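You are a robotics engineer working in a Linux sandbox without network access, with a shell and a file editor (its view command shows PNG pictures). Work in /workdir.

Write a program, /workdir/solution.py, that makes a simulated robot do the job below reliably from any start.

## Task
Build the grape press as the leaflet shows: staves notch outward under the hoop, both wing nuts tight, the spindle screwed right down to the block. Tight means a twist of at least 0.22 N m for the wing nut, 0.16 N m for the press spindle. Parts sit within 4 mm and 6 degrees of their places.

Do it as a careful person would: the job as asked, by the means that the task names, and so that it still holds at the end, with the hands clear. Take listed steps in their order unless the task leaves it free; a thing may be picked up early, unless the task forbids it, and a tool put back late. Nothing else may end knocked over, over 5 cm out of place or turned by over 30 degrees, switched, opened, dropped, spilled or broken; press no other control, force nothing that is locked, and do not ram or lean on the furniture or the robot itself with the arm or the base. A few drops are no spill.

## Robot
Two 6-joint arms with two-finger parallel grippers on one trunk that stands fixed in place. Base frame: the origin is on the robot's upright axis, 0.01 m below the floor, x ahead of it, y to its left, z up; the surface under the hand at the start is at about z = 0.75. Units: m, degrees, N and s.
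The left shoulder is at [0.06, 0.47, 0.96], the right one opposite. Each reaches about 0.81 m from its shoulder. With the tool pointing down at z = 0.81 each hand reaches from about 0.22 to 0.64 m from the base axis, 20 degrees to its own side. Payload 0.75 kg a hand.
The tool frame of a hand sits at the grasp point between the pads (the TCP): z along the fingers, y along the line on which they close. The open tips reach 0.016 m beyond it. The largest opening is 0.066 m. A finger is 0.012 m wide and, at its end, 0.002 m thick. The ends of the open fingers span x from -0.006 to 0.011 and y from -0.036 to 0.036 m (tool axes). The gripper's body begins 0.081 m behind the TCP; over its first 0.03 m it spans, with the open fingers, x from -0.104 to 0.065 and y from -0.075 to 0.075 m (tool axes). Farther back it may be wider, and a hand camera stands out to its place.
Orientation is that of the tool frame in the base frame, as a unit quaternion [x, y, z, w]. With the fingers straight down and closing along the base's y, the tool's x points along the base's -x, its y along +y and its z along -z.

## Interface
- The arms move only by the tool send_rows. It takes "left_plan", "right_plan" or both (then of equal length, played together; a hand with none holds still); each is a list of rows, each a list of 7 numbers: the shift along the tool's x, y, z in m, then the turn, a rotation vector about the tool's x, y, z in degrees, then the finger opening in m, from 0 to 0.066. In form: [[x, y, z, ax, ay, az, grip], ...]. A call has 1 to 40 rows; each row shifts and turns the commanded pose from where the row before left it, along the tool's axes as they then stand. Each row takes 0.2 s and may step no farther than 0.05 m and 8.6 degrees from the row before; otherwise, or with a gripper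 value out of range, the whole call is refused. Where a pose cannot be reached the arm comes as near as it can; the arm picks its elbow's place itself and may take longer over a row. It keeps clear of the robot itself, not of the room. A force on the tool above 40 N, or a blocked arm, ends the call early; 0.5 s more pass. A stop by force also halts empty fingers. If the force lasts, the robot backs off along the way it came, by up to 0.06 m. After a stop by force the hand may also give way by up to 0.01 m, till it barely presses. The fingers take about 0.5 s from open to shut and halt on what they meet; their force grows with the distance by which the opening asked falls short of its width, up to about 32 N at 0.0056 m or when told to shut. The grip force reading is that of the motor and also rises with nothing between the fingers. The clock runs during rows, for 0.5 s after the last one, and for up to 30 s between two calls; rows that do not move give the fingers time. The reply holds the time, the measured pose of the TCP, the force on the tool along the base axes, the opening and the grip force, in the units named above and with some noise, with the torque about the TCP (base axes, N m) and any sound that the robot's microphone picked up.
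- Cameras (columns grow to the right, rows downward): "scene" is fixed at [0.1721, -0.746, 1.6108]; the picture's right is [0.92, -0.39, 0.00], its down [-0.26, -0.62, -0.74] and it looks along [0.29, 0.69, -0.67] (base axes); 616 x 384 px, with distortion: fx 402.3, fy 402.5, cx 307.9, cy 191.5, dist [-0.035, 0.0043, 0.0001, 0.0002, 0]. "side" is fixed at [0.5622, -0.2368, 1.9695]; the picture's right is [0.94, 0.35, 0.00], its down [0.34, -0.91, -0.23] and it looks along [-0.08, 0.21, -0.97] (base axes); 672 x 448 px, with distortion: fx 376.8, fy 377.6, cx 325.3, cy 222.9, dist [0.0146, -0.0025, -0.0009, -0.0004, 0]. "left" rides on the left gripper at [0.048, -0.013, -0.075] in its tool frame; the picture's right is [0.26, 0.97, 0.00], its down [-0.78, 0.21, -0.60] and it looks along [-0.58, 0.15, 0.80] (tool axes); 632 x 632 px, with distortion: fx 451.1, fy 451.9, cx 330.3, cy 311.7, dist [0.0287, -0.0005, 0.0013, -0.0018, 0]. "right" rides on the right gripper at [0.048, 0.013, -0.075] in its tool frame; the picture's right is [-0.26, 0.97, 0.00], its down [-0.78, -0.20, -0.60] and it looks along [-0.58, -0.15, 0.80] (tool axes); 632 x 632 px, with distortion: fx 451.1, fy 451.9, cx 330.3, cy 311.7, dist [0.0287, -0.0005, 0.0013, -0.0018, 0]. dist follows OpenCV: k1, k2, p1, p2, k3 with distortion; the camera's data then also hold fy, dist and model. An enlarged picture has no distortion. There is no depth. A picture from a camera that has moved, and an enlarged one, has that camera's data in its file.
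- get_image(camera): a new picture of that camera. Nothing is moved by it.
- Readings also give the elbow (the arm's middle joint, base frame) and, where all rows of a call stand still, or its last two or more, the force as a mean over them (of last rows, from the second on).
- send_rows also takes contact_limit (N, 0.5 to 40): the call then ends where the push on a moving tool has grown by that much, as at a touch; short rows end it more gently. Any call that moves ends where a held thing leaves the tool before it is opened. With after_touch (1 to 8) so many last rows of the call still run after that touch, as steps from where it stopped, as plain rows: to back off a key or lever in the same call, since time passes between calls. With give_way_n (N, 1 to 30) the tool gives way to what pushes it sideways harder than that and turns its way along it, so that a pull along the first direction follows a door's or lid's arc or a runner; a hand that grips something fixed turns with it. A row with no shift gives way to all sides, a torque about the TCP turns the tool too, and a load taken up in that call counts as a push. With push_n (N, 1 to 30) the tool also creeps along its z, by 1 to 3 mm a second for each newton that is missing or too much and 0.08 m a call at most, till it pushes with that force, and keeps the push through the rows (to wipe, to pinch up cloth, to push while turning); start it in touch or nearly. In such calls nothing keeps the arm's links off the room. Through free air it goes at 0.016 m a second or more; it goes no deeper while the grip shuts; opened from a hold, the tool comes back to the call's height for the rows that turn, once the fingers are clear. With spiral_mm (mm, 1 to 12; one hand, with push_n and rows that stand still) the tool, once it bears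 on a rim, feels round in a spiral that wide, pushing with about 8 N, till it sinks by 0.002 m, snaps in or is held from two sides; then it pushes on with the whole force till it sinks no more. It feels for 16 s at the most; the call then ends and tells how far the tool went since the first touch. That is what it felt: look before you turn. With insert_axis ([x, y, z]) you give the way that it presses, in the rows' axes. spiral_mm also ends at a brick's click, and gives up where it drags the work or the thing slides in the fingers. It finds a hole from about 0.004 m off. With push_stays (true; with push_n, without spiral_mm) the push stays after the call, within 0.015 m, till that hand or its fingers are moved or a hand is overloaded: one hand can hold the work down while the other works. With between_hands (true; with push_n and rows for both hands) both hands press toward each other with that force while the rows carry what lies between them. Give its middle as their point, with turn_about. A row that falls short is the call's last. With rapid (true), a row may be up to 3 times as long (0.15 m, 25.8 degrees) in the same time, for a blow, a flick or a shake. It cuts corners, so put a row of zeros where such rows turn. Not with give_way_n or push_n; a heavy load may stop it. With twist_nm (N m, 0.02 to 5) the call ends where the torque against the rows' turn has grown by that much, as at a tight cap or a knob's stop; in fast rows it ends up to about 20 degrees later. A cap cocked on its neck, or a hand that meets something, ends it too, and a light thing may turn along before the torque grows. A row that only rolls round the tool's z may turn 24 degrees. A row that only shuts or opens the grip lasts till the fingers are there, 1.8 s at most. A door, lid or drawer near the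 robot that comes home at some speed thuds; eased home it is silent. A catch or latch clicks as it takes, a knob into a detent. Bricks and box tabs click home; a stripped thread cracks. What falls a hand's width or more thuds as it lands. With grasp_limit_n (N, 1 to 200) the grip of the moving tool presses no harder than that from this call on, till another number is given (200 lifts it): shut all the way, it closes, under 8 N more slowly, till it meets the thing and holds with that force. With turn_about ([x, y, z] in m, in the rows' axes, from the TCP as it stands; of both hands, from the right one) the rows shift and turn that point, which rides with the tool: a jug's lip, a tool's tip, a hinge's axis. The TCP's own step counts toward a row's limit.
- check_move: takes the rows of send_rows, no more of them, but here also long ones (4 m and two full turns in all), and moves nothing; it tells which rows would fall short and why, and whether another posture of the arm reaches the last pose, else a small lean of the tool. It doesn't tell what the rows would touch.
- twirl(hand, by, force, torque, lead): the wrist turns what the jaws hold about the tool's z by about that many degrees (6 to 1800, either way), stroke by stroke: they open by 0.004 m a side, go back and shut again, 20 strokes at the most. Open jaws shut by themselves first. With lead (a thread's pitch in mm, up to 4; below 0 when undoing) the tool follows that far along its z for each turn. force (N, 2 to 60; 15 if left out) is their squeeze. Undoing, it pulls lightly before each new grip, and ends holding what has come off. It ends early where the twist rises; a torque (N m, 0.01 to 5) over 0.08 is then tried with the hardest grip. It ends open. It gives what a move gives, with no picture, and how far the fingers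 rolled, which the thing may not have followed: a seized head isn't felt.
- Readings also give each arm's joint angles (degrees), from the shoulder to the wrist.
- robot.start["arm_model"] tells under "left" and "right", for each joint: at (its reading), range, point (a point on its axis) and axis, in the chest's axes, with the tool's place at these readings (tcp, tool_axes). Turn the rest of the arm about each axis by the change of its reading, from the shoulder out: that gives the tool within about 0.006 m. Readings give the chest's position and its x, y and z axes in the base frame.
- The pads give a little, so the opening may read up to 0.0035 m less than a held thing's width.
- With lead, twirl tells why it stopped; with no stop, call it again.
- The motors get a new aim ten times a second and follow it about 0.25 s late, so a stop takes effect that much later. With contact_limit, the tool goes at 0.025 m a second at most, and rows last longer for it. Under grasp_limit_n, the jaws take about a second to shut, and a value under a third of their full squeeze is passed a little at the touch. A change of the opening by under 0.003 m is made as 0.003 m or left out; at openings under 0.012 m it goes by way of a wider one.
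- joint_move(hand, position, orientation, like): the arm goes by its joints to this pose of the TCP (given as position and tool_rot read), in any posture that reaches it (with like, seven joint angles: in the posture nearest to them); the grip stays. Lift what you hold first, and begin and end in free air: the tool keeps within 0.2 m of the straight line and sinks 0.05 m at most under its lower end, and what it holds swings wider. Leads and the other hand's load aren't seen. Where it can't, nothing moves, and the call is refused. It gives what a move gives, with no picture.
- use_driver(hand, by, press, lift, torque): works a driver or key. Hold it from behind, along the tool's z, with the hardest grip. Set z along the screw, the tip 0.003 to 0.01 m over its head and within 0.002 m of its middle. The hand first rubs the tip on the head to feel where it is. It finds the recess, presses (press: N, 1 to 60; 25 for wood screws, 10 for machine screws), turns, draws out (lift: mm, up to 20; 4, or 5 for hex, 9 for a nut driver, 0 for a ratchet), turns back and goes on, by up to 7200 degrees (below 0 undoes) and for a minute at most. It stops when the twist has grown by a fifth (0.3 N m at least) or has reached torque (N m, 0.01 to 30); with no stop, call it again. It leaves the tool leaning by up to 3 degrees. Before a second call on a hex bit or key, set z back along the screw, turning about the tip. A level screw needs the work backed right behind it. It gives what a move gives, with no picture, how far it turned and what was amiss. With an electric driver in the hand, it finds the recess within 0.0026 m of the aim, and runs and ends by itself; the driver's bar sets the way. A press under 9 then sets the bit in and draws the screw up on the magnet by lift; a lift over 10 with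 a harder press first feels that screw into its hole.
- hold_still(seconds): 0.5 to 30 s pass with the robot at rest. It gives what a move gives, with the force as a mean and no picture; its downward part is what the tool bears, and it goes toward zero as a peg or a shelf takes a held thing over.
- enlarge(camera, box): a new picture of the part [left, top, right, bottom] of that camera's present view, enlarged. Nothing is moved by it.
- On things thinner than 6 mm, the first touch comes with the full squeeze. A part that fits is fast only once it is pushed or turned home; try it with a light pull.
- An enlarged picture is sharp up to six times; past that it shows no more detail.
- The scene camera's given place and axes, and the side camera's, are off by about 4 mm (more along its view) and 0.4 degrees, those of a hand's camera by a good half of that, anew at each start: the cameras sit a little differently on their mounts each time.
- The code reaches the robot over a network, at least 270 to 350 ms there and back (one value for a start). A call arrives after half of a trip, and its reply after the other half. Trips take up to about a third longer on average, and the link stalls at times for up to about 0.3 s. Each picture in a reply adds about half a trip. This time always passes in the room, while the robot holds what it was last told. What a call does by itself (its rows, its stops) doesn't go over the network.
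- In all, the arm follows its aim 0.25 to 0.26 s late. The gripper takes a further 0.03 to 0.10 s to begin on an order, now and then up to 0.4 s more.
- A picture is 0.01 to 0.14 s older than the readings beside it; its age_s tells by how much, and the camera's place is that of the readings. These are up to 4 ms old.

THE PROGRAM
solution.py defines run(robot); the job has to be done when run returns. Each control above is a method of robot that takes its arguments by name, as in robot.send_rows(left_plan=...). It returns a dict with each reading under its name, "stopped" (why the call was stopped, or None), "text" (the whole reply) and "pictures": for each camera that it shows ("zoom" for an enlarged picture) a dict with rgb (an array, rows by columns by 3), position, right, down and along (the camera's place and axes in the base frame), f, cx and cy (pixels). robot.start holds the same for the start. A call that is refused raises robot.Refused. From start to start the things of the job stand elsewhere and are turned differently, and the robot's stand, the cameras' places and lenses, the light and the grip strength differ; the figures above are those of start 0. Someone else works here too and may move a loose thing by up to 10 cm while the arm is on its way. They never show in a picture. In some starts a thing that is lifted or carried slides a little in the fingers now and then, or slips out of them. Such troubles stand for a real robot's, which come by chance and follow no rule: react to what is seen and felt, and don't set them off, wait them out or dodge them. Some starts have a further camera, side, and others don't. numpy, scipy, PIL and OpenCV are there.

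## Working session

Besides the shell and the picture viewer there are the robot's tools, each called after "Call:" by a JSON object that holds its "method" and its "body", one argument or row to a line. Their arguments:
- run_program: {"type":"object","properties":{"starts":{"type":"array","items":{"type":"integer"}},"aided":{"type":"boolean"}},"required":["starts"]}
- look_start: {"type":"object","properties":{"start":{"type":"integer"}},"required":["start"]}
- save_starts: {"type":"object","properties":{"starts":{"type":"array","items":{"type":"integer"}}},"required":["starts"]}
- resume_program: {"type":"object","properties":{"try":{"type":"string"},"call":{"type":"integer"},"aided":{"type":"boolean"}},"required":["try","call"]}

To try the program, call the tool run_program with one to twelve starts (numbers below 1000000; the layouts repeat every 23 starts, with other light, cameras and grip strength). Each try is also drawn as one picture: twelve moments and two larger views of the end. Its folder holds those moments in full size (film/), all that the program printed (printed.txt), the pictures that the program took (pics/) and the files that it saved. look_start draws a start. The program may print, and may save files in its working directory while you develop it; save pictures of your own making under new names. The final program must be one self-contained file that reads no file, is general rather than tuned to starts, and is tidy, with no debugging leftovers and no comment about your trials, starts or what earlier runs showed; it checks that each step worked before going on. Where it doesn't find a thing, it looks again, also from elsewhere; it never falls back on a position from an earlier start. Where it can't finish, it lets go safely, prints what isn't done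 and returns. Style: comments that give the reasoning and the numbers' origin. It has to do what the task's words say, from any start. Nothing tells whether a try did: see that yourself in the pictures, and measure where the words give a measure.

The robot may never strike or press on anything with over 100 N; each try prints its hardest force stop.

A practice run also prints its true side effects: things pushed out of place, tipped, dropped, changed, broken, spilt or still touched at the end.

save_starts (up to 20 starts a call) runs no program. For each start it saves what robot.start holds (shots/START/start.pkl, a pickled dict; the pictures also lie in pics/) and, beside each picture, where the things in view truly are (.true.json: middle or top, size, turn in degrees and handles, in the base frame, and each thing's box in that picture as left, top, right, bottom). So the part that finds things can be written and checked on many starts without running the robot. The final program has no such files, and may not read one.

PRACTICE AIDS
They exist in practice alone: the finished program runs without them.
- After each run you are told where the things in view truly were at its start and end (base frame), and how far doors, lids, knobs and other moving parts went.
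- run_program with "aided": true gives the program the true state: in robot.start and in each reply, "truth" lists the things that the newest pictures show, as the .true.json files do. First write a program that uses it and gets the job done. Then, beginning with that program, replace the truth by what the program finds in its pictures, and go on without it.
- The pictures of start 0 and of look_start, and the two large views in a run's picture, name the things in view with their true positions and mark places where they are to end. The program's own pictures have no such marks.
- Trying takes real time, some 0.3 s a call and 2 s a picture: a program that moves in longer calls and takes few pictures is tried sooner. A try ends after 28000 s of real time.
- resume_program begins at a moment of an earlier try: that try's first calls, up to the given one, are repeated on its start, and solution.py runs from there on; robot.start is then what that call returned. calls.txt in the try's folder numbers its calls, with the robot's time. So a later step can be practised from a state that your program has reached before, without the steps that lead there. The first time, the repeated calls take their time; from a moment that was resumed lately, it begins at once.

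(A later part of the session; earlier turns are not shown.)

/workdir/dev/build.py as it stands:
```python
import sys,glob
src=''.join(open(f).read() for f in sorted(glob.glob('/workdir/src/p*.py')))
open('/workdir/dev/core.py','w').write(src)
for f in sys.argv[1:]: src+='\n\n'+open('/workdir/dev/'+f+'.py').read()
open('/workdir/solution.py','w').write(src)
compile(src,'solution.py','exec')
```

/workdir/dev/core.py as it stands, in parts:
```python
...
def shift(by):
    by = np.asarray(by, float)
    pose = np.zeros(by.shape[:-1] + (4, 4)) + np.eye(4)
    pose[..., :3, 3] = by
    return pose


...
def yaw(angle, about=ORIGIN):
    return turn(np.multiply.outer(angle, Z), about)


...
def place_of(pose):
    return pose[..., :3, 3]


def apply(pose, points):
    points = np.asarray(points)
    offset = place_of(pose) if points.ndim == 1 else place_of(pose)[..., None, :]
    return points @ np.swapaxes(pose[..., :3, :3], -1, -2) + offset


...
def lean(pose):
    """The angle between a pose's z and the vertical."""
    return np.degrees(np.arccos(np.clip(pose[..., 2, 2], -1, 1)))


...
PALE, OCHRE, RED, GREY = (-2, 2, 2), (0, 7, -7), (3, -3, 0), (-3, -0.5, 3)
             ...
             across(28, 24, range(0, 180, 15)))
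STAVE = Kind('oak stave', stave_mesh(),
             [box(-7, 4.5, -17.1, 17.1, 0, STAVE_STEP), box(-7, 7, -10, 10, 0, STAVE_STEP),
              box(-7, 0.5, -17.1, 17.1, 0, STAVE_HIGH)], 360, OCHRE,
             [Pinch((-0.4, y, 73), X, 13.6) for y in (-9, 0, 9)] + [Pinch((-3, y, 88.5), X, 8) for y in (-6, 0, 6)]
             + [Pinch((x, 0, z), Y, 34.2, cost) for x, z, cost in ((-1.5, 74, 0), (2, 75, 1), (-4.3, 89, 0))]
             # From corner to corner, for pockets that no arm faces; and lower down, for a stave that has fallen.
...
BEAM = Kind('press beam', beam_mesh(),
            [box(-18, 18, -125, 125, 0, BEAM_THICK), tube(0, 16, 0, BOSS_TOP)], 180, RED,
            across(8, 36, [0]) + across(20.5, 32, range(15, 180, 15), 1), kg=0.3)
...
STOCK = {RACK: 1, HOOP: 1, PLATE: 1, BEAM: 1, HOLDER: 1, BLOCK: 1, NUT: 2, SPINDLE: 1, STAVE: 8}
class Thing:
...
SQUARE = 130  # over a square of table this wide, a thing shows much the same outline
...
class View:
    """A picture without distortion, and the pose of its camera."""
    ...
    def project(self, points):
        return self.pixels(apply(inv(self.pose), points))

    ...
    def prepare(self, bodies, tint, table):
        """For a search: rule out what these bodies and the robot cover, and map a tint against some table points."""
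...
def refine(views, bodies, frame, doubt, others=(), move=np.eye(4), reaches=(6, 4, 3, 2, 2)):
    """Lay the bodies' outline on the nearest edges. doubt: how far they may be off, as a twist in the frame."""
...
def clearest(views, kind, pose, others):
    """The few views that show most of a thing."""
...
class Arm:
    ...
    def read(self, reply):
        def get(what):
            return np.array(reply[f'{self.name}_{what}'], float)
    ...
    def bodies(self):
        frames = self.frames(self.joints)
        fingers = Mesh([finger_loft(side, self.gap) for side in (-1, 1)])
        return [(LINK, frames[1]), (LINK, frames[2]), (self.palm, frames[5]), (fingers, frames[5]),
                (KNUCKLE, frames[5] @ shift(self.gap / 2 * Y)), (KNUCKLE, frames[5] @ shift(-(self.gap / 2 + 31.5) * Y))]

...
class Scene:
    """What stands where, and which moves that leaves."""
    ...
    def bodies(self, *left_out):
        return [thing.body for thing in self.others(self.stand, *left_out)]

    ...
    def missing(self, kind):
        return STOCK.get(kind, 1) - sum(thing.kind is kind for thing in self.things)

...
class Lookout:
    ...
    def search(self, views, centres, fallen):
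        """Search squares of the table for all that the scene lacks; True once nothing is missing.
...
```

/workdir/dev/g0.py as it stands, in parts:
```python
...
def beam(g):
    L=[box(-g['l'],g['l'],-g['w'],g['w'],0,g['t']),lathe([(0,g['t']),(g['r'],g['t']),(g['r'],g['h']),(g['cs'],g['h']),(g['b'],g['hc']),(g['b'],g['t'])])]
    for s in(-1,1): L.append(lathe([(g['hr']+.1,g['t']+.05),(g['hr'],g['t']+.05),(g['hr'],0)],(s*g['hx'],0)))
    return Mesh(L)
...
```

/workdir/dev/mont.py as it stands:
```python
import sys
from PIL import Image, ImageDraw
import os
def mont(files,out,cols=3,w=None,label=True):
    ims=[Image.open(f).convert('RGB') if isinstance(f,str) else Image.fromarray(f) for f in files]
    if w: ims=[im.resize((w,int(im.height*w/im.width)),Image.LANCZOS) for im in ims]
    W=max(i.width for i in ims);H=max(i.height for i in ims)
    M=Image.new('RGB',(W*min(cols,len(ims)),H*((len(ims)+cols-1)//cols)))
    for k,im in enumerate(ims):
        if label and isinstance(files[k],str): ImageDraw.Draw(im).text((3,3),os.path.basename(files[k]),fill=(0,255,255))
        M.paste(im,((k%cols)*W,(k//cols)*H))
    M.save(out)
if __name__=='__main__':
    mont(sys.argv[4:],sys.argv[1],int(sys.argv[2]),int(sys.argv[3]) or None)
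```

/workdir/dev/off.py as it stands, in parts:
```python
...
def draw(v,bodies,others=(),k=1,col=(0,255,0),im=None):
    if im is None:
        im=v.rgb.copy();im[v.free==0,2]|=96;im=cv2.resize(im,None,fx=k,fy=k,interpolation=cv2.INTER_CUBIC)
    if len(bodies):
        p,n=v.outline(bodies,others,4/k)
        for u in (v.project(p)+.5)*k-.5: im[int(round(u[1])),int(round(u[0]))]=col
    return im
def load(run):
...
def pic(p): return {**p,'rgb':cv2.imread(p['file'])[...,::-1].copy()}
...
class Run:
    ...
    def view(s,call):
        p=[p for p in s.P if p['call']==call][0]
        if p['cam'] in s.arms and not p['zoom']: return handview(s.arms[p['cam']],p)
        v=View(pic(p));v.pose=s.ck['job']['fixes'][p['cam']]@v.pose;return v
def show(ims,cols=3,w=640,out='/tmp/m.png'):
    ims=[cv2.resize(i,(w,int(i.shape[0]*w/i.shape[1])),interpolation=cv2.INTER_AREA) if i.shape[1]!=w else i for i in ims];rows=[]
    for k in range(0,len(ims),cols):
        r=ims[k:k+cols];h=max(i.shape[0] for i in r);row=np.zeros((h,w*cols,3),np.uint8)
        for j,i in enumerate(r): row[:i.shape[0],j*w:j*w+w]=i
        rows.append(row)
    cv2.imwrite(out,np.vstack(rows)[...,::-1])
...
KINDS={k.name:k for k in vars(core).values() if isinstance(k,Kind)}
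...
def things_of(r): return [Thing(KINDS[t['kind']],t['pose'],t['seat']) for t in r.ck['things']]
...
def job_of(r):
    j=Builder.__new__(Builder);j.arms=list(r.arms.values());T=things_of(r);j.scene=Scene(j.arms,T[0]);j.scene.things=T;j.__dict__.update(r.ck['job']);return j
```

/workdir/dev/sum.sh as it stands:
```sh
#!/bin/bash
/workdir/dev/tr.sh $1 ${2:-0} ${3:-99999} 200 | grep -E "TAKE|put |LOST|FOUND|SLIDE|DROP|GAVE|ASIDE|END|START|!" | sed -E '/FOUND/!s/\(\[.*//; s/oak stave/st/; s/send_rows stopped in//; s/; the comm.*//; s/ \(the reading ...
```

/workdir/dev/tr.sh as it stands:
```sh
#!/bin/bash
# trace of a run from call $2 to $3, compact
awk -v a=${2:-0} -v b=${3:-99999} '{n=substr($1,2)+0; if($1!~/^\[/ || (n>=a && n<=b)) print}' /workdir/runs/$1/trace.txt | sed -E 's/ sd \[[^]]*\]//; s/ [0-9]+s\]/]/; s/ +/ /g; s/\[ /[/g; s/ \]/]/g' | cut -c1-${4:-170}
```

```bash
cd /workdir; cat dev/tools.py; cat dev/pv.py dev/dm.py
```

```text
# ---- development layer: logging and overlays ----
import pickle, time, os, sys, traceback
np.set_printoptions(suppress=True,linewidth=200,precision=1)
LOG=[];T0=time.time();STATE={'n':0,'clock':0,'truth':[],'k':0}
class Rec:
    def __init__(s,robot):
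        s.r=robot;s.start=robot.start;s.Refused=robot.Refused;LOG.append(('start',{},dict(robot.start),0));STATE['truth']=robot.start.get('truth',[])
    def __getattr__(s,n):
        if n.startswith('_'): raise AttributeError(n)
        def f(**k):
            r=getattr(s.r,n)(**k);STATE['n']+=1;STATE['clock']=r.get('clock',STATE['clock']);STATE['last']=r
            if r.get('truth'): STATE['truth']=r['truth']
            q=dict(r);q['pictures']={c:{a:b for a,b in p.items() if a!='rgb'} for c,p in r['pictures'].items()}
            LOG.append((n,k,q,STATE['n']))
            extra=[l for l in r['text'].split('\n') if not l.startswith(('clock','left_','right_','left joints','right joints','chest','taken','stops so far'))]
            if extra and n not in('get_image','enlarge'): say('  !',n,' | '.join(extra)[:400])
            return r
        return f
def say(*a):
    with open('trace.txt','a') as f: print(f"[{STATE['n']} {STATE['clock']:.0f}s]",*a,file=f)
def draw(v,bodies,others=(),col=(0,255,0),im=None):
    if im is None: im=v.rgb.copy()
    if len(bodies):
        p,n=v.outline(bodies,others,4)
        for u in v.project(p): im[int(round(u[1])),int(round(u[0]))]=col
    return im
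def snap(tag,views,bodies=(),others=()):
    STATE['k']+=1
    for i,v in enumerate(views): cv2.imwrite(f"d{STATE['n']:04d}_{STATE['k']:03d}_{tag}{i}.jpg",draw(v,bodies,others)[...,::-1],[cv2.IMWRITE_JPEG_QUALITY,92,cv2.IMWRITE_JPEG_SAMPLING_FACTOR,cv2.IMWRITE_JPEG_SAMPLING_FACTOR_444])
_locate=locate
def locate(views,bodies,frame,span,doubt,others=(),*a,**k):
    f=_locate(views,bodies,frame,span,doubt,others,*a,**k);tag=sys._getframe(1).f_code.co_name
    if tag not in QUIET:
        say('   ',tag,f'sup {f.support:.2f} n {f.count}',untwist(inv(frame)@f.move@frame),'sd',np.sqrt(np.diag(inv(f.sureness+np.diag(1/np.square(doubt,dtype=float))))))
        snap(tag,views,[(m,f.move@p) for m,p in bodies],others)
    return f
QUIET=set()
KINDS={k.name:k for k in(BASE,PLATE,STAVE,HOOP,BLOCK,BEAM,NUT,SPINDLE)}
def truth_things(job):
    for t in LOG[0][2]['truth']:
        k=KINDS.get(t['name'])
        if k:
            th=Thing(k,shift([t['centre'][0]*1000,t['centre'][1]*1000,job.scene.table])@yaw(t['yaw']+(90 if k in(HOOP,BEAM) else 0))@k.rests[0]);th.rest=k.rests[0];job.scene.things.append(th)
def save(job,tag):
    T=job.scene.things
    d=dict(things=[{**t.__dict__,'kind':t.kind.name} for t in T],arms=[{**{k:v for k,v in a.__dict__.items() if k not in('robot','palm','palm_dots')},'held':T.index(a.held) if a.held else None} for a in job.arms],
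           job={k:v for k,v in job.__dict__.items() if k not in('robot','arms','scene','views')})
    pickle.dump(d,open(f"ck_{STATE['n']}.pkl",'wb'));pickle.dump(LOG,open('log.pkl','wb'));say('CKPT',tag,f'real {time.time()-T0:.0f} cpu {time.process_time():.0f}')
def restore(job,path):
    d=pickle.load(open(path,'rb'));T=[];K={k.name:k for k in globals().values() if isinstance(k,Kind)}
    for t in d['things']:
        th=Thing(K[t['kind']],t['pose']);th.__dict__.update({**t,'kind':K[t['kind']]});T.append(th)
    job.scene=Scene(job.arms,T[0]);job.scene.things=T;job.__dict__.update(d['job'])
    for a,x in zip(job.arms,d['arms']):
        now=a.joints;a.__dict__.update({**x,'held':None if x['held'] is None else T[x['held']]});say('resume diff',now-a.joints);a.joints=now
    STATE['n']=int(path.split('_')[-1][:-4])
def guarded(f):
    def run(robot):
        try: f(Rec(robot))
        except Exception: say(traceback.format_exc());print(traceback.format_exc()[-600:])
        finally: pickle.dump(LOG,open('log.pkl','wb'));say('END',f'real {time.time()-T0:.0f} cpu {time.process_time():.0f}')
    return run
"pv.py RUN call... : the raw pictures of these calls"
from off import *
L,P=load(sys.argv[1]);fs=[p['file'] for c in sys.argv[2:] for p in P if p['call']==int(c)];print([os.path.basename(f) for f in fs]);mont(fs,'/tmp/m.png',min(3,len(fs)),560)
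"dm.py RUN call... : the last overlay pictures of these calls"
import sys,glob
from mont import mont
fs=[]
for c in sys.argv[2:]:
    g=sorted(glob.glob(f'/workdir/runs/{sys.argv[1]}/d{int(c):04d}_*.jpg'));k=g[-1].split('/')[-1].split('_')[1];fs+=[f for f in g if f.split('/')[-1].split('_')[1]==k]
print([f.split('/')[-1] for f in fs]);mont(fs,'/tmp/m.png',min(3,len(fs)),520)
```

```bash
cd /workdir; cat > /tmp/a.py <<'E'
from off import *
r=Run('041_start5')
B=r.base
for tag,T in (('start',r.L[0][2]['truth']),('end',[q for n,k,q,i in r.L if q.get('truth')][-1]['truth'])):
    for t in T:
        if 'beam' in t['name']: print(tag,t)
print(apply(B,[183.7,-386.7,0]), B)
T=things_of(r);beam=[t for t in T if t.kind is BEAM][0]
ims=[]
for p in r.P:
    if 130<=p['call']<=135:
        v=r.view(p['call']);others=[t.body for t in T if t is not beam]
        f=refine([v],[beam.body],shift(beam.middle),[3,3,2,1,1,3],others)
        print(p['call'],p['cam'],f.support,f.count,len(clearest([v],BEAM,beam.pose,others)))
        ims.append(draw(v,[beam.body],others))
show(ims,3,640)
E
dev/py /tmp/a.py
```

```text
start {'name': 'press beam', 'centre': [0.718, -0.266, 0.761], 'size': [0.25, 0.036, 0.022], 'yaw': 102.0, 'tilt': 0, 'foot_top_z': [0.75, 0.772]}
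end {'name': 'press beam', 'centre': [0.718, -0.266, 0.761], 'size': [0.25, 0.036, 0.022], 'yaw': 102.0, 'tilt': 0, 'foot_top_z': [0.75, 0.772]}
[ 713.26 -267.02  747.8 ] [[  0.99  -0.11   0.   488.64]
 [  0.11   0.99   0.    97.44]
 [  0.     0.     1.   747.8 ]
 [  0.     0.     0.     1.  ]]
133 right 0 0 0
134 side 0.9830849 1 0
135 scene 0.24864781 132 1
```

View /tmp/m.png

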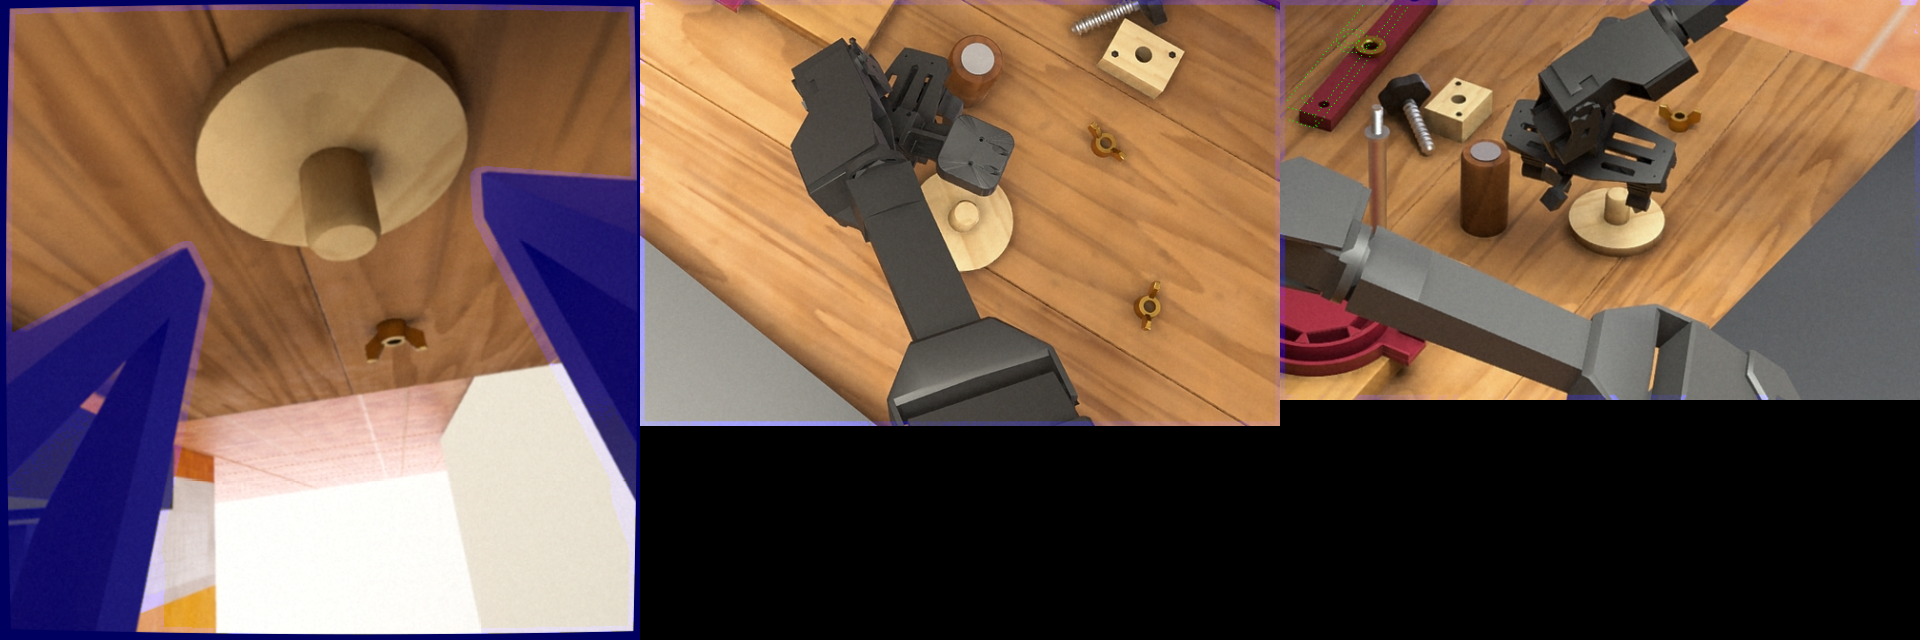

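```bash
cd /workdir; cat >> dev/off.py <<'E'
def survey_job(run,call,r=None):
    "job and views of the survey that ended at a call"
    r=r or Run(run);d=pickle.load(open(f'/workdir/runs/{run}/sv_{call}.pkl','rb'));j=job_of(r)
    T=[Thing(KINDS[n],p,s) for n,p,s in d['things']];j.scene=Scene(j.arms,T[0]);j.scene.things=T;V=[]
    for x in d['views']:
        p=[p for p in r.P if p['call']==x['call']][0];v=View(pic(p));v.pose=x['pose'];v.free=v.open=cv2.imdecode(x['free'],0);v.cam=p['cam'];v.call=x['call']
        if p['zoom']:
            for a in j.arms: a.read(p['state'])
            v.blockers+=j.arms[0].bodies()+j.arms[1].bodies()
        V.append(v)
    truth=[]
    for n,k,q,i in r.L:
        if d['views'][0]['call']<=i<=call:
            for t in q.get('truth') or []:
                if not any(u['name']==t['name'] and norm(np.subtract(u['centre'],t['centre']))<.004 for u in truth): truth.append(t)
    return j,V,truth,d['points']
def unknown(j,truth):
    return [t for t in truth if t['name'] in KINDS and KINDS[t['name']].pinches and not any(h.kind.name==t['name'] and norm(h.middle-np.array(t['centre'])*1000)<22 for h in j.scene.things)]
E
cat > /tmp/a.py <<'E'
from off import *
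for run in sorted(set(f.split('/')[3] for f in glob.glob('/workdir/runs/04*/sv_*.pkl'))):
    r=Run(run)
    for c in sorted(int(f.split('_')[-1][:-4]) for f in glob.glob(f'/workdir/runs/{run}/sv_*.pkl')):
        j,V,truth,pts=survey_job(run,c,r);B=inv(j.scene.base.pose)
        print(run,c,len(V),[k.name for k in STOCK if j.scene.missing(k)],'at',apply(B,pts[len(pts)//2]).round(),[(apply(B,np.array(t['centre'])*1000).round(),t['tilt'],t['foot_top_z']) for t in unknown(j,truth)])
E
dev/py /tmp/a.py | sed 's/array//g; s/oak stave/st/g; s/  */ /g' | cut -c1-260
```

```text
040_start0 131 9 ['pressing plate'] at [-133. -86. 0.] [(([-166., -116., 19.]), 0, [0.75, 0.791])]
040_start3 133 9 ['pressing plate'] at [ -2. 2. 100.] [(([ 12., -15., 73.]), 0, [0.789, 0.83])]
041_start1 167 9 ['st'] at [ 89. 251. 0.] [(([177., 430., 10.]), 90, [0.748, 0.764])]
041_start1 238 9 ['st'] at [-143. 251. 0.] [(([-208., 300., 10.]), 90, [0.748, 0.764])]
041_start1 382 9 ['st'] at [-197. 470. 0.] [(([-195., 470., 51.]), 0, [0.749, 0.844])]
041_start1 475 9 ['st'] at [ 1. -54. 100.] [(([ 6., -76., 95.]), 28, [0.794, 0.888])]
041_start1 507 9 ['st'] at [ 47. 213. 0.] [(([ 6., -76., 95.]), 28, [0.794, 0.888]), (([ 8., 215., 28.]), 90, [0.766, 0.782])]
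041_start1 539 9 ['st'] at [-210. -86. 0.] [(([ 6., -76., 95.]), 28, [0.794, 0.888]), (([-199., -89., 10.]), 90, [0.748, 0.764])]
041_start1 623 9 ['st'] at [-239. 34. 0.] [(([-238., 33., 10.]), 90, [0.748, 0.764]), (([ 6., -76., 95.]), 28, [0.794, 0.888])]
041_start1 658 9 ['st'] at [172. 431. 0.] [(([-238., 33., 10.]), 90, [0.748, 0.764]), (([ 6., -76., 95.]), 28, [0.794, 0.888]), (([177., 430., 10.]), 90, [0.748, 0.764])]
041_start1 1292 9 ['st'] at [-194. -108. 0.] [(([-237., 33., 10.]), 90, [0.748, 0.764]), (([ 3., -76., 94.]), 28, [0.794, 0.887]), (([-170., -55., 10.]), 90, [0.749, 0.763])]
041_start1 1390 9 ['st'] at [-239. 42. 0.] [(([-234., 32., 10.]), 90, [0.748, 0.764]), (([ 2., -76., 94.]), 28, [0.795, 0.886]), (([-270., 104., 10.]), 90, [0.749, 0.763])]
041_start1 1451 9 ['st'] at [-211. -87. 0.] [(([-234., 32., 10.]), 90, [0.748, 0.764]), (([ 2., -76., 94.]), 28, [0.795, 0.886]), (([-270., -59., 10.]), 90, [0.748, 0.764])]
041_start12 195 9 ['st'] at [-203. 153. 0.] [(([-156., 185., -1.]), 90, [0.731, 0.745])]
041_start12 300 9 ['st'] at [-37. -38. 100.] [(([-46., -69., 46.]), 66, [0.76, 0.811])]
041_start12 327 9 ['st'] at [ 16. 489. 0.] [(([-46., -69., 46.]), 66, [0.76, 0.811]), (([ 23., 492., 39.]), 0, [0.731, 0.826])]
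041_start12 438 9 ['st'] at [-237. 93. 0.] [(([-46., -85., 42.]), 76, [0.76, 0.803]), (([-245., 133., -2.]), 90, [0.729, 0.746])]
041_start12 462 9 ['st'] at [ 42. 286. 0.] [(([-46., -85., 42.]), 76, [0.76, 0.803]), (([ 52., 280., 39.]), 0, [0.73, 0.826])]
041_start12 560 9 ['st'] at [-45. -35. 100.] [(([-46., -85., 42.]), 76, [0.76, 0.803]), (([-113., 154., 7.]), 86, [0.73, 0.762])]
041_start12 581 9 ['st'] at [-39. -30. 100.] [(([-46., -85., 42.]), 76, [0.76, 0.803]), (([-113., 154., 7.]), 86, [0.73, 0.762])]
041_start12 676 9 ['st'] at [-108. 383. 0.] [(([-103., 385., 39.]), 0, [0.731, 0.826]), (([-46., -85., 42.]), 76, [0.76, 0.803])]
041_start12 770 9 ['st'] at [-148. 90. 0.] [(([-50., -89., 41.]), 77, [0.76, 0.801]), (([-205., 76., -1.]), 90, [0.731, 0.745])]
041_start12 889 9 ['st'] at [-163. 179. 0.] [(([-161., 189., -1.]), 90, [0.731, 0.745]), (([-50., -89., 41.]), 77, [0.76, 0.801]), (([-91., 139., 9.]), 90, [0.73, 0.765])]
041_start12 1009 9 ['st'] at [-166. 187. 0.] [(([-163., 193., -1.]), 90, [0.731, 0.745]), (([-50., -89., 41.]), 77, [0.76, 0.801])]
041_start15 202 9 ['st'] at [-256. 91. 0.] [(([-200., 67., 15.]), 90, [0.745, 0.78])]
041_start15 322 9 ['st'] at [-201. 266. 0.] [(([-130., 258., 5.]), 90, [0.745, 0.759])]
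041_start15 424 9 ['st'] at [ -7. 62. 100.] [(([-103., 377., 14.]), 79, [0.744, 0.778])]
041_start15 452 9 ['st'] at [-17. 149. 0.] [(([-103., 377., 14.]), 79, [0.744, 0.778]), (([-86., 162., 5.]), 90, [0.745, 0.759])]
041_start15 481 9 ['st'] at [-194. 211. 0.] [(([-103., 377., 14.]), 79, [0.744, 0.778]), (([-264., 225., 5.]), 90, [0.743, 0.76])]
041_start17 222 9 ['st'] at [ 46. 409. 0.] [(([ 48., 406., 49.]), 0, [0.745, 0.84])]
041_start17 285 9 ['st'] at [-128. 301. 0.] [(([-142., 248., 9.]), 90, [0.745, 0.759])]
041_start17 363 9 ['st'] at [-244. 68. 0.] [(([-249., 127., 9.]), 90, [0.745, 0.759]), (([-152., 154., 9.]), 90, [0.743, 0.76])]
041_start17 424 9 ['st'] at [ 46. 276. 0.] [(([ 49., 274., 49.]), 0, [0.745, 0.84])]
041_start17 491 9 ['st'] at [ 27. 163. 0.] [(([109., 330., 15.]), 90, [0.745, 0.772])]
041_start17 521 9 ['st'] at [-145. 250. 0.] [(([-143., 246., 9.]), 90, [0.745, 0.759])]
041_start17 604 9 ['st'] at [-155. 154. 0.] [(([-159., 155., 9.]), 90, [0.743, 0.76])]
041_start17 678 9 ['st'] at [-254. 129. 0.] [(([-251., 128., 9.]), 90, [0.745, 0.759])]
041_start5 129 12 ['press spindle'] at [-170. 180. 0.] [(([ 85., -305., 19.]), 74, [0.731, 0.803])]
041_start5 149 9 ['press beam'] at [ 184. -387. 0.] [(([ 189., -386., 13.]), 0, [0.75, 0.772])]
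041_start8 201 9 ['st'] at [ 28. 47. 100.] [(([-89., 164., 1.]), 90, [0.738, 0.755]), (([-101., 251., 1.]), 90, [0.74, 0.754])]
041_start8 219 9 ['st'] at [-95. 189. 0.] [(([-89., 164., 1.]), 90, [0.738, 0.755])]
041_start8 286 9 ['st'] at [ 96. 427. 0.] [(([146., 433., 1.]), 90, [0.74, 0.754])]
041_start8 349 9 ['st'] at [-57. 4. 100.] [(([-72., 152., 24.]), 107, [0.749, 0.79])]
041_start8 367 9 ['st'] at [-63. 14. 100.] [(([-72., 152., 24.]), 107, [0.749, 0.79])]
041_start8 406 9 ['st'] at [-55. 1. 100.] [(([-72., 152., 24.]), 107, [0.749, 0.79])]
041_start8 434 9 ['st'] at [120. 188. 0.] [(([-72., 152., 24.]), 107, [0.749, 0.79]), (([120., 189., 41.]), 0, [0.74, 0.835])]
041_start8 527 9 ['st'] at [-88. 164. 0.] [(([-72., 152., 24.]), 107, [0.749, 0.79]), (([-89., 164., 1.]), 90, [0.738, 0.755])]
041_start8 549 9 ['st'] at [-88. 164. 0.] [(([-72., 152., 24.]), 107, [0.749, 0.79]), (([-89., 164., 1.]), 90, [0.738, 0.755])]
041_start8 571 9 ['st'] at [-88. 164. 0.] [(([-72., 152., 24.]), 107, [0.749, 0.79]), (([-89., 164., 1.]), 90, [0.738, 0.755])]
041_start8 593 9 ['st'] at [-88. 164. 0.] [(([-72., 152., 24.]), 107, [0.749, 0.79]), (([-89., 164., 1.]), 90, [0.738, 0.755])]
041_start8 615 9 ['st'] at [-88. 164. 0.] [(([-72., 152., 24.]), 107, [0.749, 0.79]), (([-89., 164., 1.]), 90, [0.738, 0.755])]
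041_start8 637 9 ['st'] at [-88. 164. 0.] [(([-72., 152., 24.]), 107, [0.749, 0.79]), (([-89., 164., 1.]), 90, [0.738, 0.755])]
041_start8 659 9 ['st'] at [-88. 164. 0.] [(([-72., 152., 24.]), 107, [0.749, 0.79]), (([-89., 164., 1.]), 90, [0.738, 0.755])]
041_start8 681 9 ['st'] at [-88. 164. 0.] [(([-72., 152., 24.]), 107, [0.749, 0.79]), (([-89., 164., 1.]), 90, [0.738, 0.755])]
041_start8 703 9 ['st'] at [-88. 164. 0.] [(([-72., 152., 24.]), 107, [0.749, 0.79]), (([-89., 164., 1.]), 90, [0.738, 0.755])]
041_start8 725 9 ['st'] at [-88. 164. 0.] [(([-72., 152., 24.]), 107, [0.749, 0.79]), (([-89., 164., 1.]), 90, [0.738, 0.755])]
041_start8 747 9 ['st'] at [-88. 164. 0.] [(([-72., 152., 24.]), 107, [0.749, 0.79]), (([-89., 164., 1.]), 90, [0.738, 0.755])]
041_start8 769 9 ['st'] at [-88. 164. 0.] [(([-72., 152., 24.]), 107, [0.749, 0.79]), (([-89., 164., 1.]), 90, [0.738, 0.755])]
041_start8 803 9 ['st'] at [-97. 250. 0.] [(([-72., 152., 24.]), 107, [0.749, 0.79]), (([-102., 252., 1.]), 90, [0.74, 0.754])]
041_start8 883 9 ['st'] at [146. 432. 0.] [(([-72., 152., 24.]), 107, [0.749, 0.79]), (([146., 433., 1.]), 90, [0.74, 0.754])]
```

```bash
cd /workdir; cat > dev/svtest.py <<'E'
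"svtest.py RUN:CALL ... : replay the search after a survey"
from off import *
import core
R={}
for a in sys.argv[1:]:
    run,c=a.split(':');run=run if '_' in run else '041_start'+run;c=int(c)
    r=R.setdefault(run,None) or Run(run);R[run]=r
    j,V,truth,pts=survey_job(run,c,r);B=inv(j.scene.base.pose);un=unknown(j,truth);before=list(j.scene.things)
    core.STOCK[STAVE]=sum(t.kind is STAVE for t in before)+sum(t['name']=='oak stave' for t in un)
    near=np.r_[pts[len(pts)//2][:2],j.scene.table];t0=time.process_time()
    ok=j.search(V,near+[(x,y,0) for x in(-SQUARE,0,SQUARE) for y in(-SQUARE,0,SQUARE)],True)
    print(a,ok,f'{time.process_time()-t0:.0f}s','gone',[(t.kind.name,apply(B,t.middle).round()) for t in before if t not in j.scene.things])
    print('    true',[(apply(B,np.array(t['centre'])*1000).round(),t['tilt']) for t in un])
    print('    new ',[(t.kind.name,apply(B,t.middle).round(),round(float(lean(t.pose)))) for t in j.scene.things if t not in before],flush=True)
E
(dev/py dev/svtest.py 1:623 5:149 > /tmp/o1 &  dev/py dev/svtest.py 15:424 12:300 > /tmp/o2; wait); cat /tmp/o1 /tmp/o2 | sed 's/array//g; s/oak stave/st/g; s/  */ /g'
```

```text
python3.13: can't open file '/workdir/dev/dev/svtest.py': [Errno 2] No such file or directory
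python3.13: can't open file '/workdir/dev/dev/svtest.py': [Errno 2] No such file or directory
```

```bash
cd /workdir; cat > dev/sv.sh <<'E'
#!/bin/bash
a=();b=();i=0;for x in "$@"; do ((i++%2)) && b+=($x) || a+=($x); done
cd /workdir; python3 dev/build.py >/dev/null; (dev/py svtest.py "${a[@]}" > /tmp/o1 2>&1 & dev/py svtest.py "${b[@]}" > /tmp/o2 2>&1; wait); cat /tmp/o1 /tmp/o2 | sed "s/array//g; s/'oak stave', //g; s/  */ /g; s/\.\([],]\)/\1/g; s/[()]//g" | awk '/^ (true|new)/{printf "%s",$0;next}{printf "\n%s",$0}'; echo
E
chmod +x dev/sv.sh; dev/sv.sh 1:623 5:149 15:424 12:300
```

```text
1:623 False 15s gone [] true [[-238, 33, 10], 90, [ 6, -76, 95], 28] new []
15:424 False 15s gone [] true [[-103, 377, 14], 79] new []
5:149 False 8s gone ['pressing plate', [-156, -278, 22]] true [[ 189, -386, 13], 0] new ['press beam', [ 184, -387, 10], 0]
12:300 False 15s gone [] true [[-46, -69, 46], 66] new []
```

```bash
cd /workdir; rm -f /tmp/m.png; cat > /tmp/a.py <<'E'
from off import *
ims=[]
for run,c in (('041_start1',623),('041_start12',300),('041_start8',349),('041_start1',475)):
    j,V,truth,pts=survey_job(run,c);un=unknown(j,truth)[0];p=np.array(un['centre'])*1000
    near=np.r_[pts[1][:2],j.scene.table];centres=near+[(x,y,0) for x in(-SQUARE,0,SQUARE) for y in(-SQUARE,0,SQUARE)]
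    bare=(centres[:, None] + apply(yaw(np.arange(0, 360, 20)), 50 * X)).reshape(-1, 3)
    for v in [V[1],V[4],V[6],V[7]]:
        v.prepare([],OCHRE,bare);u=v.project(p);h=80*v.f/norm(p-place_of(v.pose))
        M=np.array([[100/h,0,100-u[0]*100/h],[0,100/h,100-u[1]*100/h]])
        ims+=[cv2.warpAffine(v.rgb,M,(200,200)),cv2.warpAffine(np.dstack([np.uint8(v.tint.reshape(v.free.shape)*2.5)]*3),M,(200,200))]
show(ims,8,200)
E
dev/py /tmp/a.py
```

```text
(no output)
```

View /tmp/m.png

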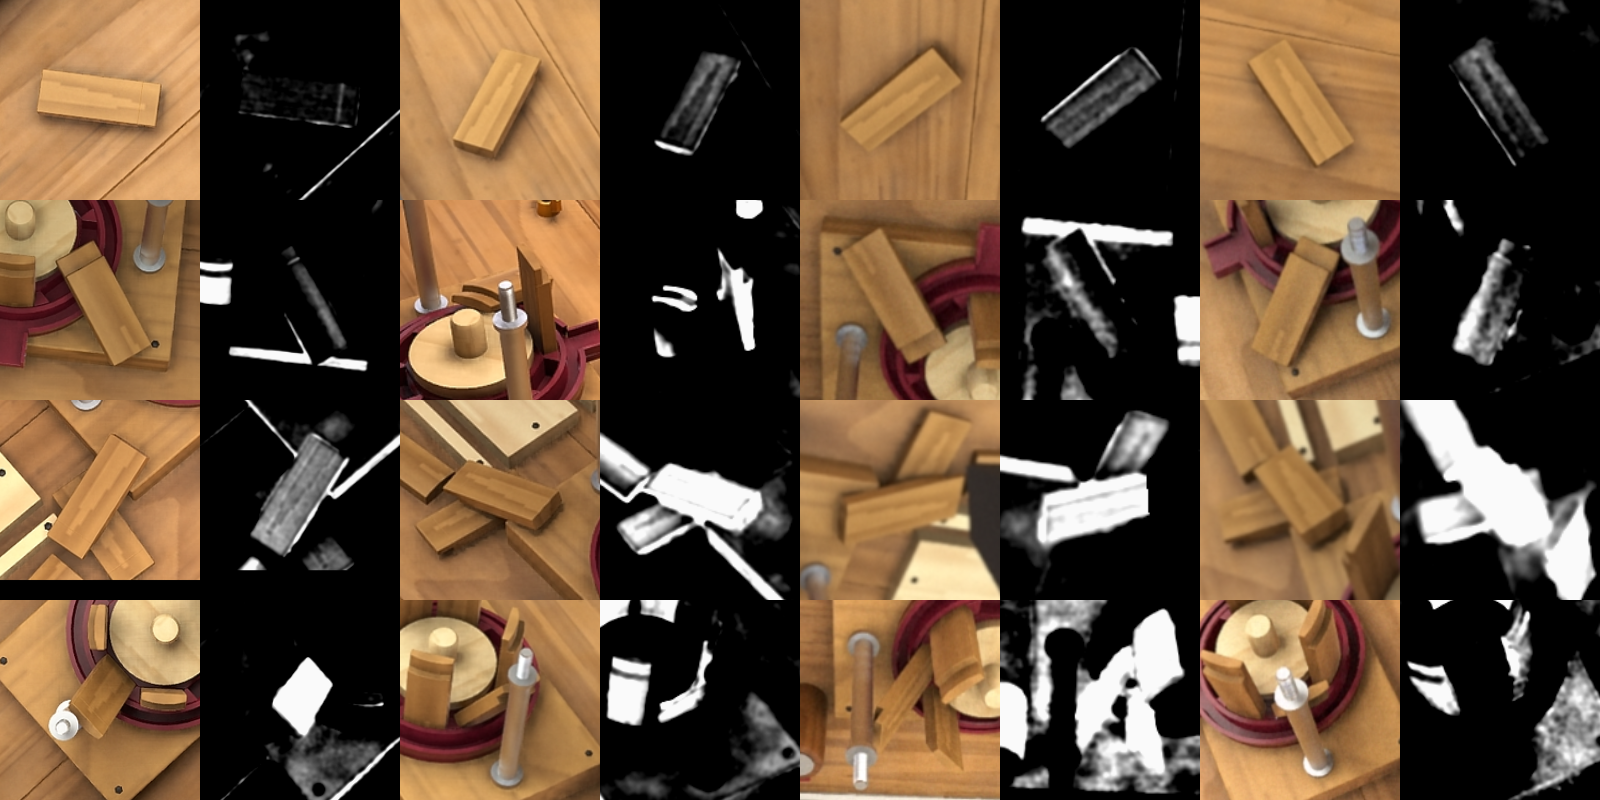

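```bash
cd /workdir; dev/sum.sh 041_start15; dev/sum.sh 041_start17 480; ls runs/041_start15/ck* runs/041_start17/ck* | sed 's/.*ck_//' | tr '\n' ' '
```

```text
[106] pressing plate right 24 swivel 0 [0. 0. 28.] tilt 45 cost 0.7 final True at [-40. -199.4 0.4 0.1 2.8]  >16
[142] pressing plate right 24 swivel 0 [0. 0. 28.] tilt 45 cost 0.7 final True at [2.2 1.7 54.2 0.2 -65.4]  >15
[181] st left 34.2 swivel 0 [-1.5 0. 74.] tilt 60 cost 13.3 final True at [-257.4 91.9 0.4 0.3 -109.5] 
[187] DROP
[188] LOST st [-256.1 90.7 44.5 0.8 -109.3] ['fetch', 'take', 'travel', 'follow', 'send']
[202] FOUND st [-244.9 85.7 17.7 90. -108.5] ([0.36, 0.04, 0.76], -110.0, 90, [0.74, 0.78])
[206] st left 34.2 swivel 0 [-1.5 0. 74.] tilt 30 cost 21.3 final False at [43.6 277.1 0.6 0.1 -179.9] 
[230] st left 34.2 swivel 0 [-1.5 0. 74.] tilt 60 cost 13.0 final True at [-128.7 326.7 0.4 0. -104.4]  F F F >47
[296] st left 13.6 swivel 0 [-0.4 9. 73.] tilt 53 cost 12.9 final True at [-198.9 261.5 0.1 0.1 98.] 
[307] DROP
[308] ! send_rows heard: thud
[308] LOST st [-200.9 265.8 144. 0.6 96.6] ['put', 'hover', 'drive', 'travel', 'follow', 'send']
[322] FOUND st [-172.8 244.5 6.3 89.9 -163.2] ([0.43, 0.23, 0.75], 20.0, 90, [0.74, 0.75])
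[326] st left 34.2 swivel 0 [-4.3 0. 89.] tilt 30 cost 13.2 final False at [44.2 342.6 0.9 0.2 -178.8] 
[351] st right 34.2 swivel 0 [-4.3 0. 89.] tilt 53 cost 4.9 final True at [-269.8 24.7 0. 0.6 148.3]  >24
[397] st left 13.6 swivel 0 [-0.4 9. 73.] tilt 45 cost 15.8 final True at [-44.7 343.1 -0.3 0.3 179.3] 
[409] DROP
[410] LOST st [-2.7 57.5 210.4 7.1 90.] ['put', 'hover', 'drive', 'travel', 'follow', 'send']
[424] GAVE UP dev: not found nearby
[430] st left 13.6 swivel 0 [-0.4 9. 73.] tilt 53 cost 16.8 final True at [-13.6 146.5 0.1 0.1 60.2] 
[437] DROP
[438] LOST st [-17.5 148.9 37.2 0.4 59.5] ['fetch', 'take', 'travel', 'follow', 'send']
[452] FOUND st [-36.9 159.8 7. 90.1 -140.] ([0.47, 0.13, 0.75], 172.0, 90, [0.74, 0.75])
[456] st left 13.6 swivel 0 [-0.4 -9. 73.] tilt 45 cost 17.6 final True at [-193.3 211. -0.5 0.2 -177.7] 
[467] !  row 5 (left hand): the held thing left the tool
[467] LOST st [-194.1 210.5 43.1 0.1 -177.5] ['fetch', 'take', 'travel', 'follow', 'send']
[481] FOUND st [-128.7 343.3 6.3 78.2 -148.8] ([0.46, 0.34, 0.76], -144.0, 79, [0.74, 0.77])
[485] st left 13.6 swivel 0 [-0.4 -9. 73.] tilt 22 cost 17.9 final False at [26.2 443.5 0. 0.2 88.8] 
[512] st right 34.2 swivel 0 [-4.3 0. 89.] tilt 68 cost 9.4 final True at [-268.2 19. -0.2 0.1 106.4]  >20
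[551] GAVE UP no hand can bring the st to its place
[553] GAVE UP no hand can bring the st to its place
[553] GAVE UP no hand can bring the st to its place
[553] GAVE UP no hand can bring the st to its place
[553] GAVE UP no hand can bring the st to its place
[553] END real 1422 cpu 320

[491] FOUND st [106.8 285.5 12.9 89.6 -179.1] ([0.66, 0.34, 0.75], 174.0, 90, [0.74, 0.77])
[500] st left 34.2 swivel 0 [-1.5 0. 74.] tilt 8 cost 7.0 final True at [-129.8 295.7 7. 90.2 -118.1] 
[507] !  row 5 (left hand): the held thing left the tool
[507] LOST st [-129.8 295.3 52.3 90.1 -124.3] ['fetch', 'take', 'travel', 'follow', 'send']
[521] FOUND st [-129.6 293.9 6.5 90.1 -173.] ([0.40, 0.28, 0.75], -114.0, 90, [0.74, 0.75])
[530] st left 34.2 swivel 0 [-1.5 0. 74.] tilt 8 cost 7.1 final True at [-129.5 293.9 6.1 90.3 -135.7]  >27
[580] st left 34.2 swivel 0 [-4.3 0. 89.] tilt 30 cost 7.2 final True at [-197.6 131.8 6.9 90.2 -71.2] 
[589] DROP
[590] ! send_rows heard: thud
[590] LOST st [-197. 130.6 250. 90.8 -90.6] ['put', 'hover', 'drive', 'travel', 'follow', 'send']
[604] FOUND st [-205.7 137.1 6.9 89.8 -35.2] ([0.38, 0.19, 0.75], -70.0, 90, [0.74, 0.76])
[613] st left 34.2 swivel 0 [-4.3 0. 89.] tilt 30 cost 7.1 final True at [-206.2 136.4 7.7 90. -68.4]  >19
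[655] st left 34.2 swivel 0 [-1.5 0. 74.] tilt 8 cost 4.6 final True at [-249.4 81.6 6.9 90.2 55.3] 
[663] DROP
[664] LOST st [-250.3 81.5 113. 90. 2.9] ['put', 'hover', 'drive', 'travel', 'follow', 'send']
[678] FOUND st [-256.9 82.8 6.4 90. -15.5] ([0.28, 0.17, 0.75], 82.0, 90, [0.74, 0.75])
[686] st left 34.2 swivel 0 [-1.5 0. 74.] tilt 7 cost 4.3 final True at [-257.2 81.8 6.2 89.9 -13.2]  >24
[724] ASIDE iron hoop
[728] iron hoop left 4.1 swivel 0 [58.4 15.6 7.] tilt 38 cost 1.2 final True at [186. 319.4 0.1 0.7 94.1] 
[748] GAVE UP no hand can bring the st to its place
[750] END real 1663 cpu 268
100.pkl 175.pkl 292.pkl 391.pkl 100.pkl 195.pkl 260.pkl 336.pkl 397.pkl 459.pkl 571.pkl 647.pkl 724.pkl 
```

```bash
cd /workdir; cat src/p7_screw.py
```

```text
# ---------------------------------------------------------------------------------------------
# Turning threads
# ---------------------------------------------------------------------------------------------

# pitch: mm a turn. end: the height at which it gets tight. opening: lets the fingers pass round it.
# holds, the firmest first: (heading of the closing line on the thing, how far off that may be,
# height on its axis, how far the fingertips go past that point).
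Thread = namedtuple('Thread', 'pitch end opening holds')
THREADS = {NUT: Thread(1.5, COLLAR_TOP + BEAM_THICK, 58, [(78, 34, 10, 3), (0, 15, 17, 8)]),
           SPINDLE: Thread(2, TRAY_TOP + PLATE_THICK + BLOCK_HIGH, WIDE_OPEN, [(0, 90, 78, 6)])}
WAYS, TILTS = np.meshgrid(np.arange(0, -360, -5), np.arange(-70, 71, 5))
# The tool as for aimed(), with its fingertips by bite past a height on the thread's axis.
Stance = namedtuple('Stance', 'way tilt height bite')


def stance_tools(thing, stances):
    way, tilt, height, bite = np.moveaxis(np.array(stances, float), -1, 0)
    return aimed(place_of(thing.pose) + np.multiply.outer(height, Z), way, tilt) @ shift(np.multiply.outer(bite, Z))


def evenly(path, step):
    """The postures of a fine path between which no joint goes much farther than step."""
    gone = np.r_[0, np.cumsum(abs(np.diff(path, axis=0)).max(1))]
    return path[np.searchsorted(gone, np.linspace(0, gone[-1], int(gone[-1] / step) + 2)[1:] - 1e-9)]


class Turner(Handler):
    """Screws wing nuts and the spindle down."""

    def swings(self, arm, thing, tools, bearable=3):
        """For tools that stand 5 degrees apart along their rows, how far the hand can swing on from each."""
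        joints = arm.solve(tools)
        free = (strain(joints) < bearable) & (arm.burden(joints, 0) < STALL - 0.8)
        if free.any():
            hand = arm.hand(THREADS[thing.kind].opening)
            free[free] = room(apply(tools[free], hand), self.scene.others(thing), slack_of(hand)).min(0) > 1
        return 5 * np.cumprod([np.roll(free, -k, -1) for k in range(37)], 0)[1:].sum(0)

    def best_stroke(self, thing, arm_now, stance_now, firm):
        """The arm, the stance to start from and the angle of the longest stroke on a thing as it stands."""
        best, holds = (0, None, None, 0), THREADS[thing.kind].holds
        for arm, hold in itertools.product(self.arms, holds):
            line, leeway, height, bite = hold
            stances = np.stack(np.broadcast_arrays(WAYS, TILTS, height, bite), -1)
            angles = self.swings(arm, thing, stance_tools(thing, stances))
            askew = wrap(WAYS + 90 - heading(thing.pose[:3, 0]) - line, 180)
            worth = 100 + angles - 8 * abs(askew) / leeway - abs(TILTS - 30) / 10
            if firm and hold is holds[0]:  # a finger meets a wing 23 degrees past the middle of the hold
                worth += 200 * (angles > askew + 45)
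            worth *= (angles > 0) * (abs(askew) <= leeway) * (1 if arm is arm_now else 0.8)
            if stance_now:
                worth *= np.where(abs(TILTS - stance_now.tilt) < 20, 1, 0.9)
            k = np.unravel_index(worth.argmax(), worth.shape)
            if worth[k] > best[0]:
                best = worth[k], arm, Stance(*stances[k]), angles[k]
        if not best[0]:
            raise Trouble(f'no hand can swing round the {thing.kind.name}')
        return best[1:]

    def check_thread(self, arm, thing):
        """See how high a thing is on its thread and how it is turned; gives by how much it lags what was thought."""
        for look in lambda: [arm.look()], lambda: self.close_views(arm, thing):
            fit = locate(look(), [thing.body], thing.pose, [0, 0, 3, 0, 0, thing.kind.period / 2],
                         [0.4, 0.4, 2, 0.2, 0.2, 90], self.scene.bodies(thing))
            if fit.support > SEEN:
                thing.pose = level(fit.move @ thing.pose, (fit.move @ thing.pose)[2, 3])
                return wrap(heading(fit.move[:3, 0]) - 15, thing.kind.period) + 15
        raise Lost(thing)

    def swing(self, arm, thing, angle, piece=180, press=0):
        """Turn what the hand holds clockwise and down along its thread, piece by piece.

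        Ends early, with True, once the fingers are prised 3 mm apart.
        """
        angles, start, least = np.arange(angle + 1.0), arm.tool, arm.gap
        moves = shift(np.outer(-angles / 360 * THREADS[thing.kind].pitch, Z)) @ yaw(-angles, place_of(thing.pose))
        path = arm.solve(moves @ start)
        for first in range(0, angle, piece):
            if not arm.follow(evenly(path[first:first + piece + 1], 5), press=press) or abs(arm.gap - least) > 3:
                break
            least = min(least, arm.gap)
        gone = -heading((arm.tool @ inv(start))[:3, 0])
        thing.pose = moves[abs(wrap(angles - gone)).argmin()] @ thing.pose
        return arm.gap > least + 3

    def take_stance(self, thing, arm, stance, old):
        """Bring the open fingers round a thing for a stroke, by swinging back from an old stance if that can be done."""
        opening, path = THREADS[thing.kind].opening, None
        if old and abs(old.tilt - stance.tilt) < 20:
            now = old._replace(way=stance.way - 120 + wrap(heading(arm.tool[:3, 1]) - 90 - stance.way + 120))
            path = arm.solve(stance_tools(thing, np.linspace(now, stance, 90)))
        if path is None or not in_reach(path, 6).all():
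            self.go(arm, above(stance_tools(thing, stance), 25), opening)
        else:
            arm.travel(evenly(path, 7), opening)
        arm.settle(stance_tools(thing, stance), within=(2, 2, 3))

    def screw_down(self, thing):
        """Turn a thing down its thread till it is tight. The torque reading is too rough to tell, but the grip does.

        A wing prises fingers that squeeze with 23 N or more apart by 0.3 mm a degree, which takes 0.4 N m.
        Where there is no wing, the fingers slip round at about 0.3 N m. Both are more than the task asks.
        """
        thread, arm, stance, slips = THREADS[thing.kind], None, None, 0
        for _ in range(120):
            old_arm, old = arm, stance
            arm, stance, angle = self.best_stroke(thing, arm, stance, slips > 0)
            self.take_stance(thing, arm, stance, old if arm is old_arm else None)
            lag = self.check_thread(arm, thing)
            left = thing.pose[2, 3] - self.scene.table - thread.end
            if left < 1.5 and lag > 18:
                slips += 1
            elif thing.kind is SPINDLE:
                slips = 0
            if slips == (4 if thing.kind is NUT else 2):
                break
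            if thing.kind is NUT and abs(lag) > 10:  # the wings stand otherwise than the stance was chosen for
                continue
            arm.settle(stance_tools(thing, stance), within=(2, 2, 3))
            arm.grip(0)
            if thing.kind is NUT and left < 2 and arm.gap < 35:
                if self.swing(arm, thing, angle, piece=8):
                    break
            else:  # short strokes keep slipping fingers on the thing; a light push helps the thread to catch
                short = slips or (thing.kind is SPINDLE and left < 0)
                self.swing(arm, thing, min(angle, 30) if short else angle, press=2 * (left > 9.5))
            arm.grip(thread.opening)
        else:
            raise Trouble(f'the {thing.kind.name} does not get tight')
        self.release(arm, thing, WIDE_OPEN)
        self.check_thread(arm, thing)
        if thing.pose[2, 3] - self.scene.table > thread.end + 2:
            raise Trouble(f'the {thing.kind.name} sticks before it is down')

    def start_nut(self, arm, seat):
        """Set the held nut on its stud and give it a first stroke. False if it won't catch."""
        nut, mouth = arm.held, above(seat, NUT_LEAD_IN)
        for _ in range(4):
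            self.hover(arm, mouth, 9)
            self.bring(arm, mouth, 2, (0.6, 1.2, 1))
            self.lower(arm, above(mouth, -1), 4)
            arm.follow([arm.joints], press=2)
            nut.pose = level(mouth, (arm.tool @ arm.in_hand)[2, 3])
            self.swing(arm, nut, self.swings(arm, nut, yaw(WAYS[0], place_of(mouth)) @ arm.tool, 6)[0], press=2)
            self.check_hold(arm)
            if (misfit(NUT, nut.pose, seat)[:3] < [2, 1.3, 5]).all():
                return True
        return False
```

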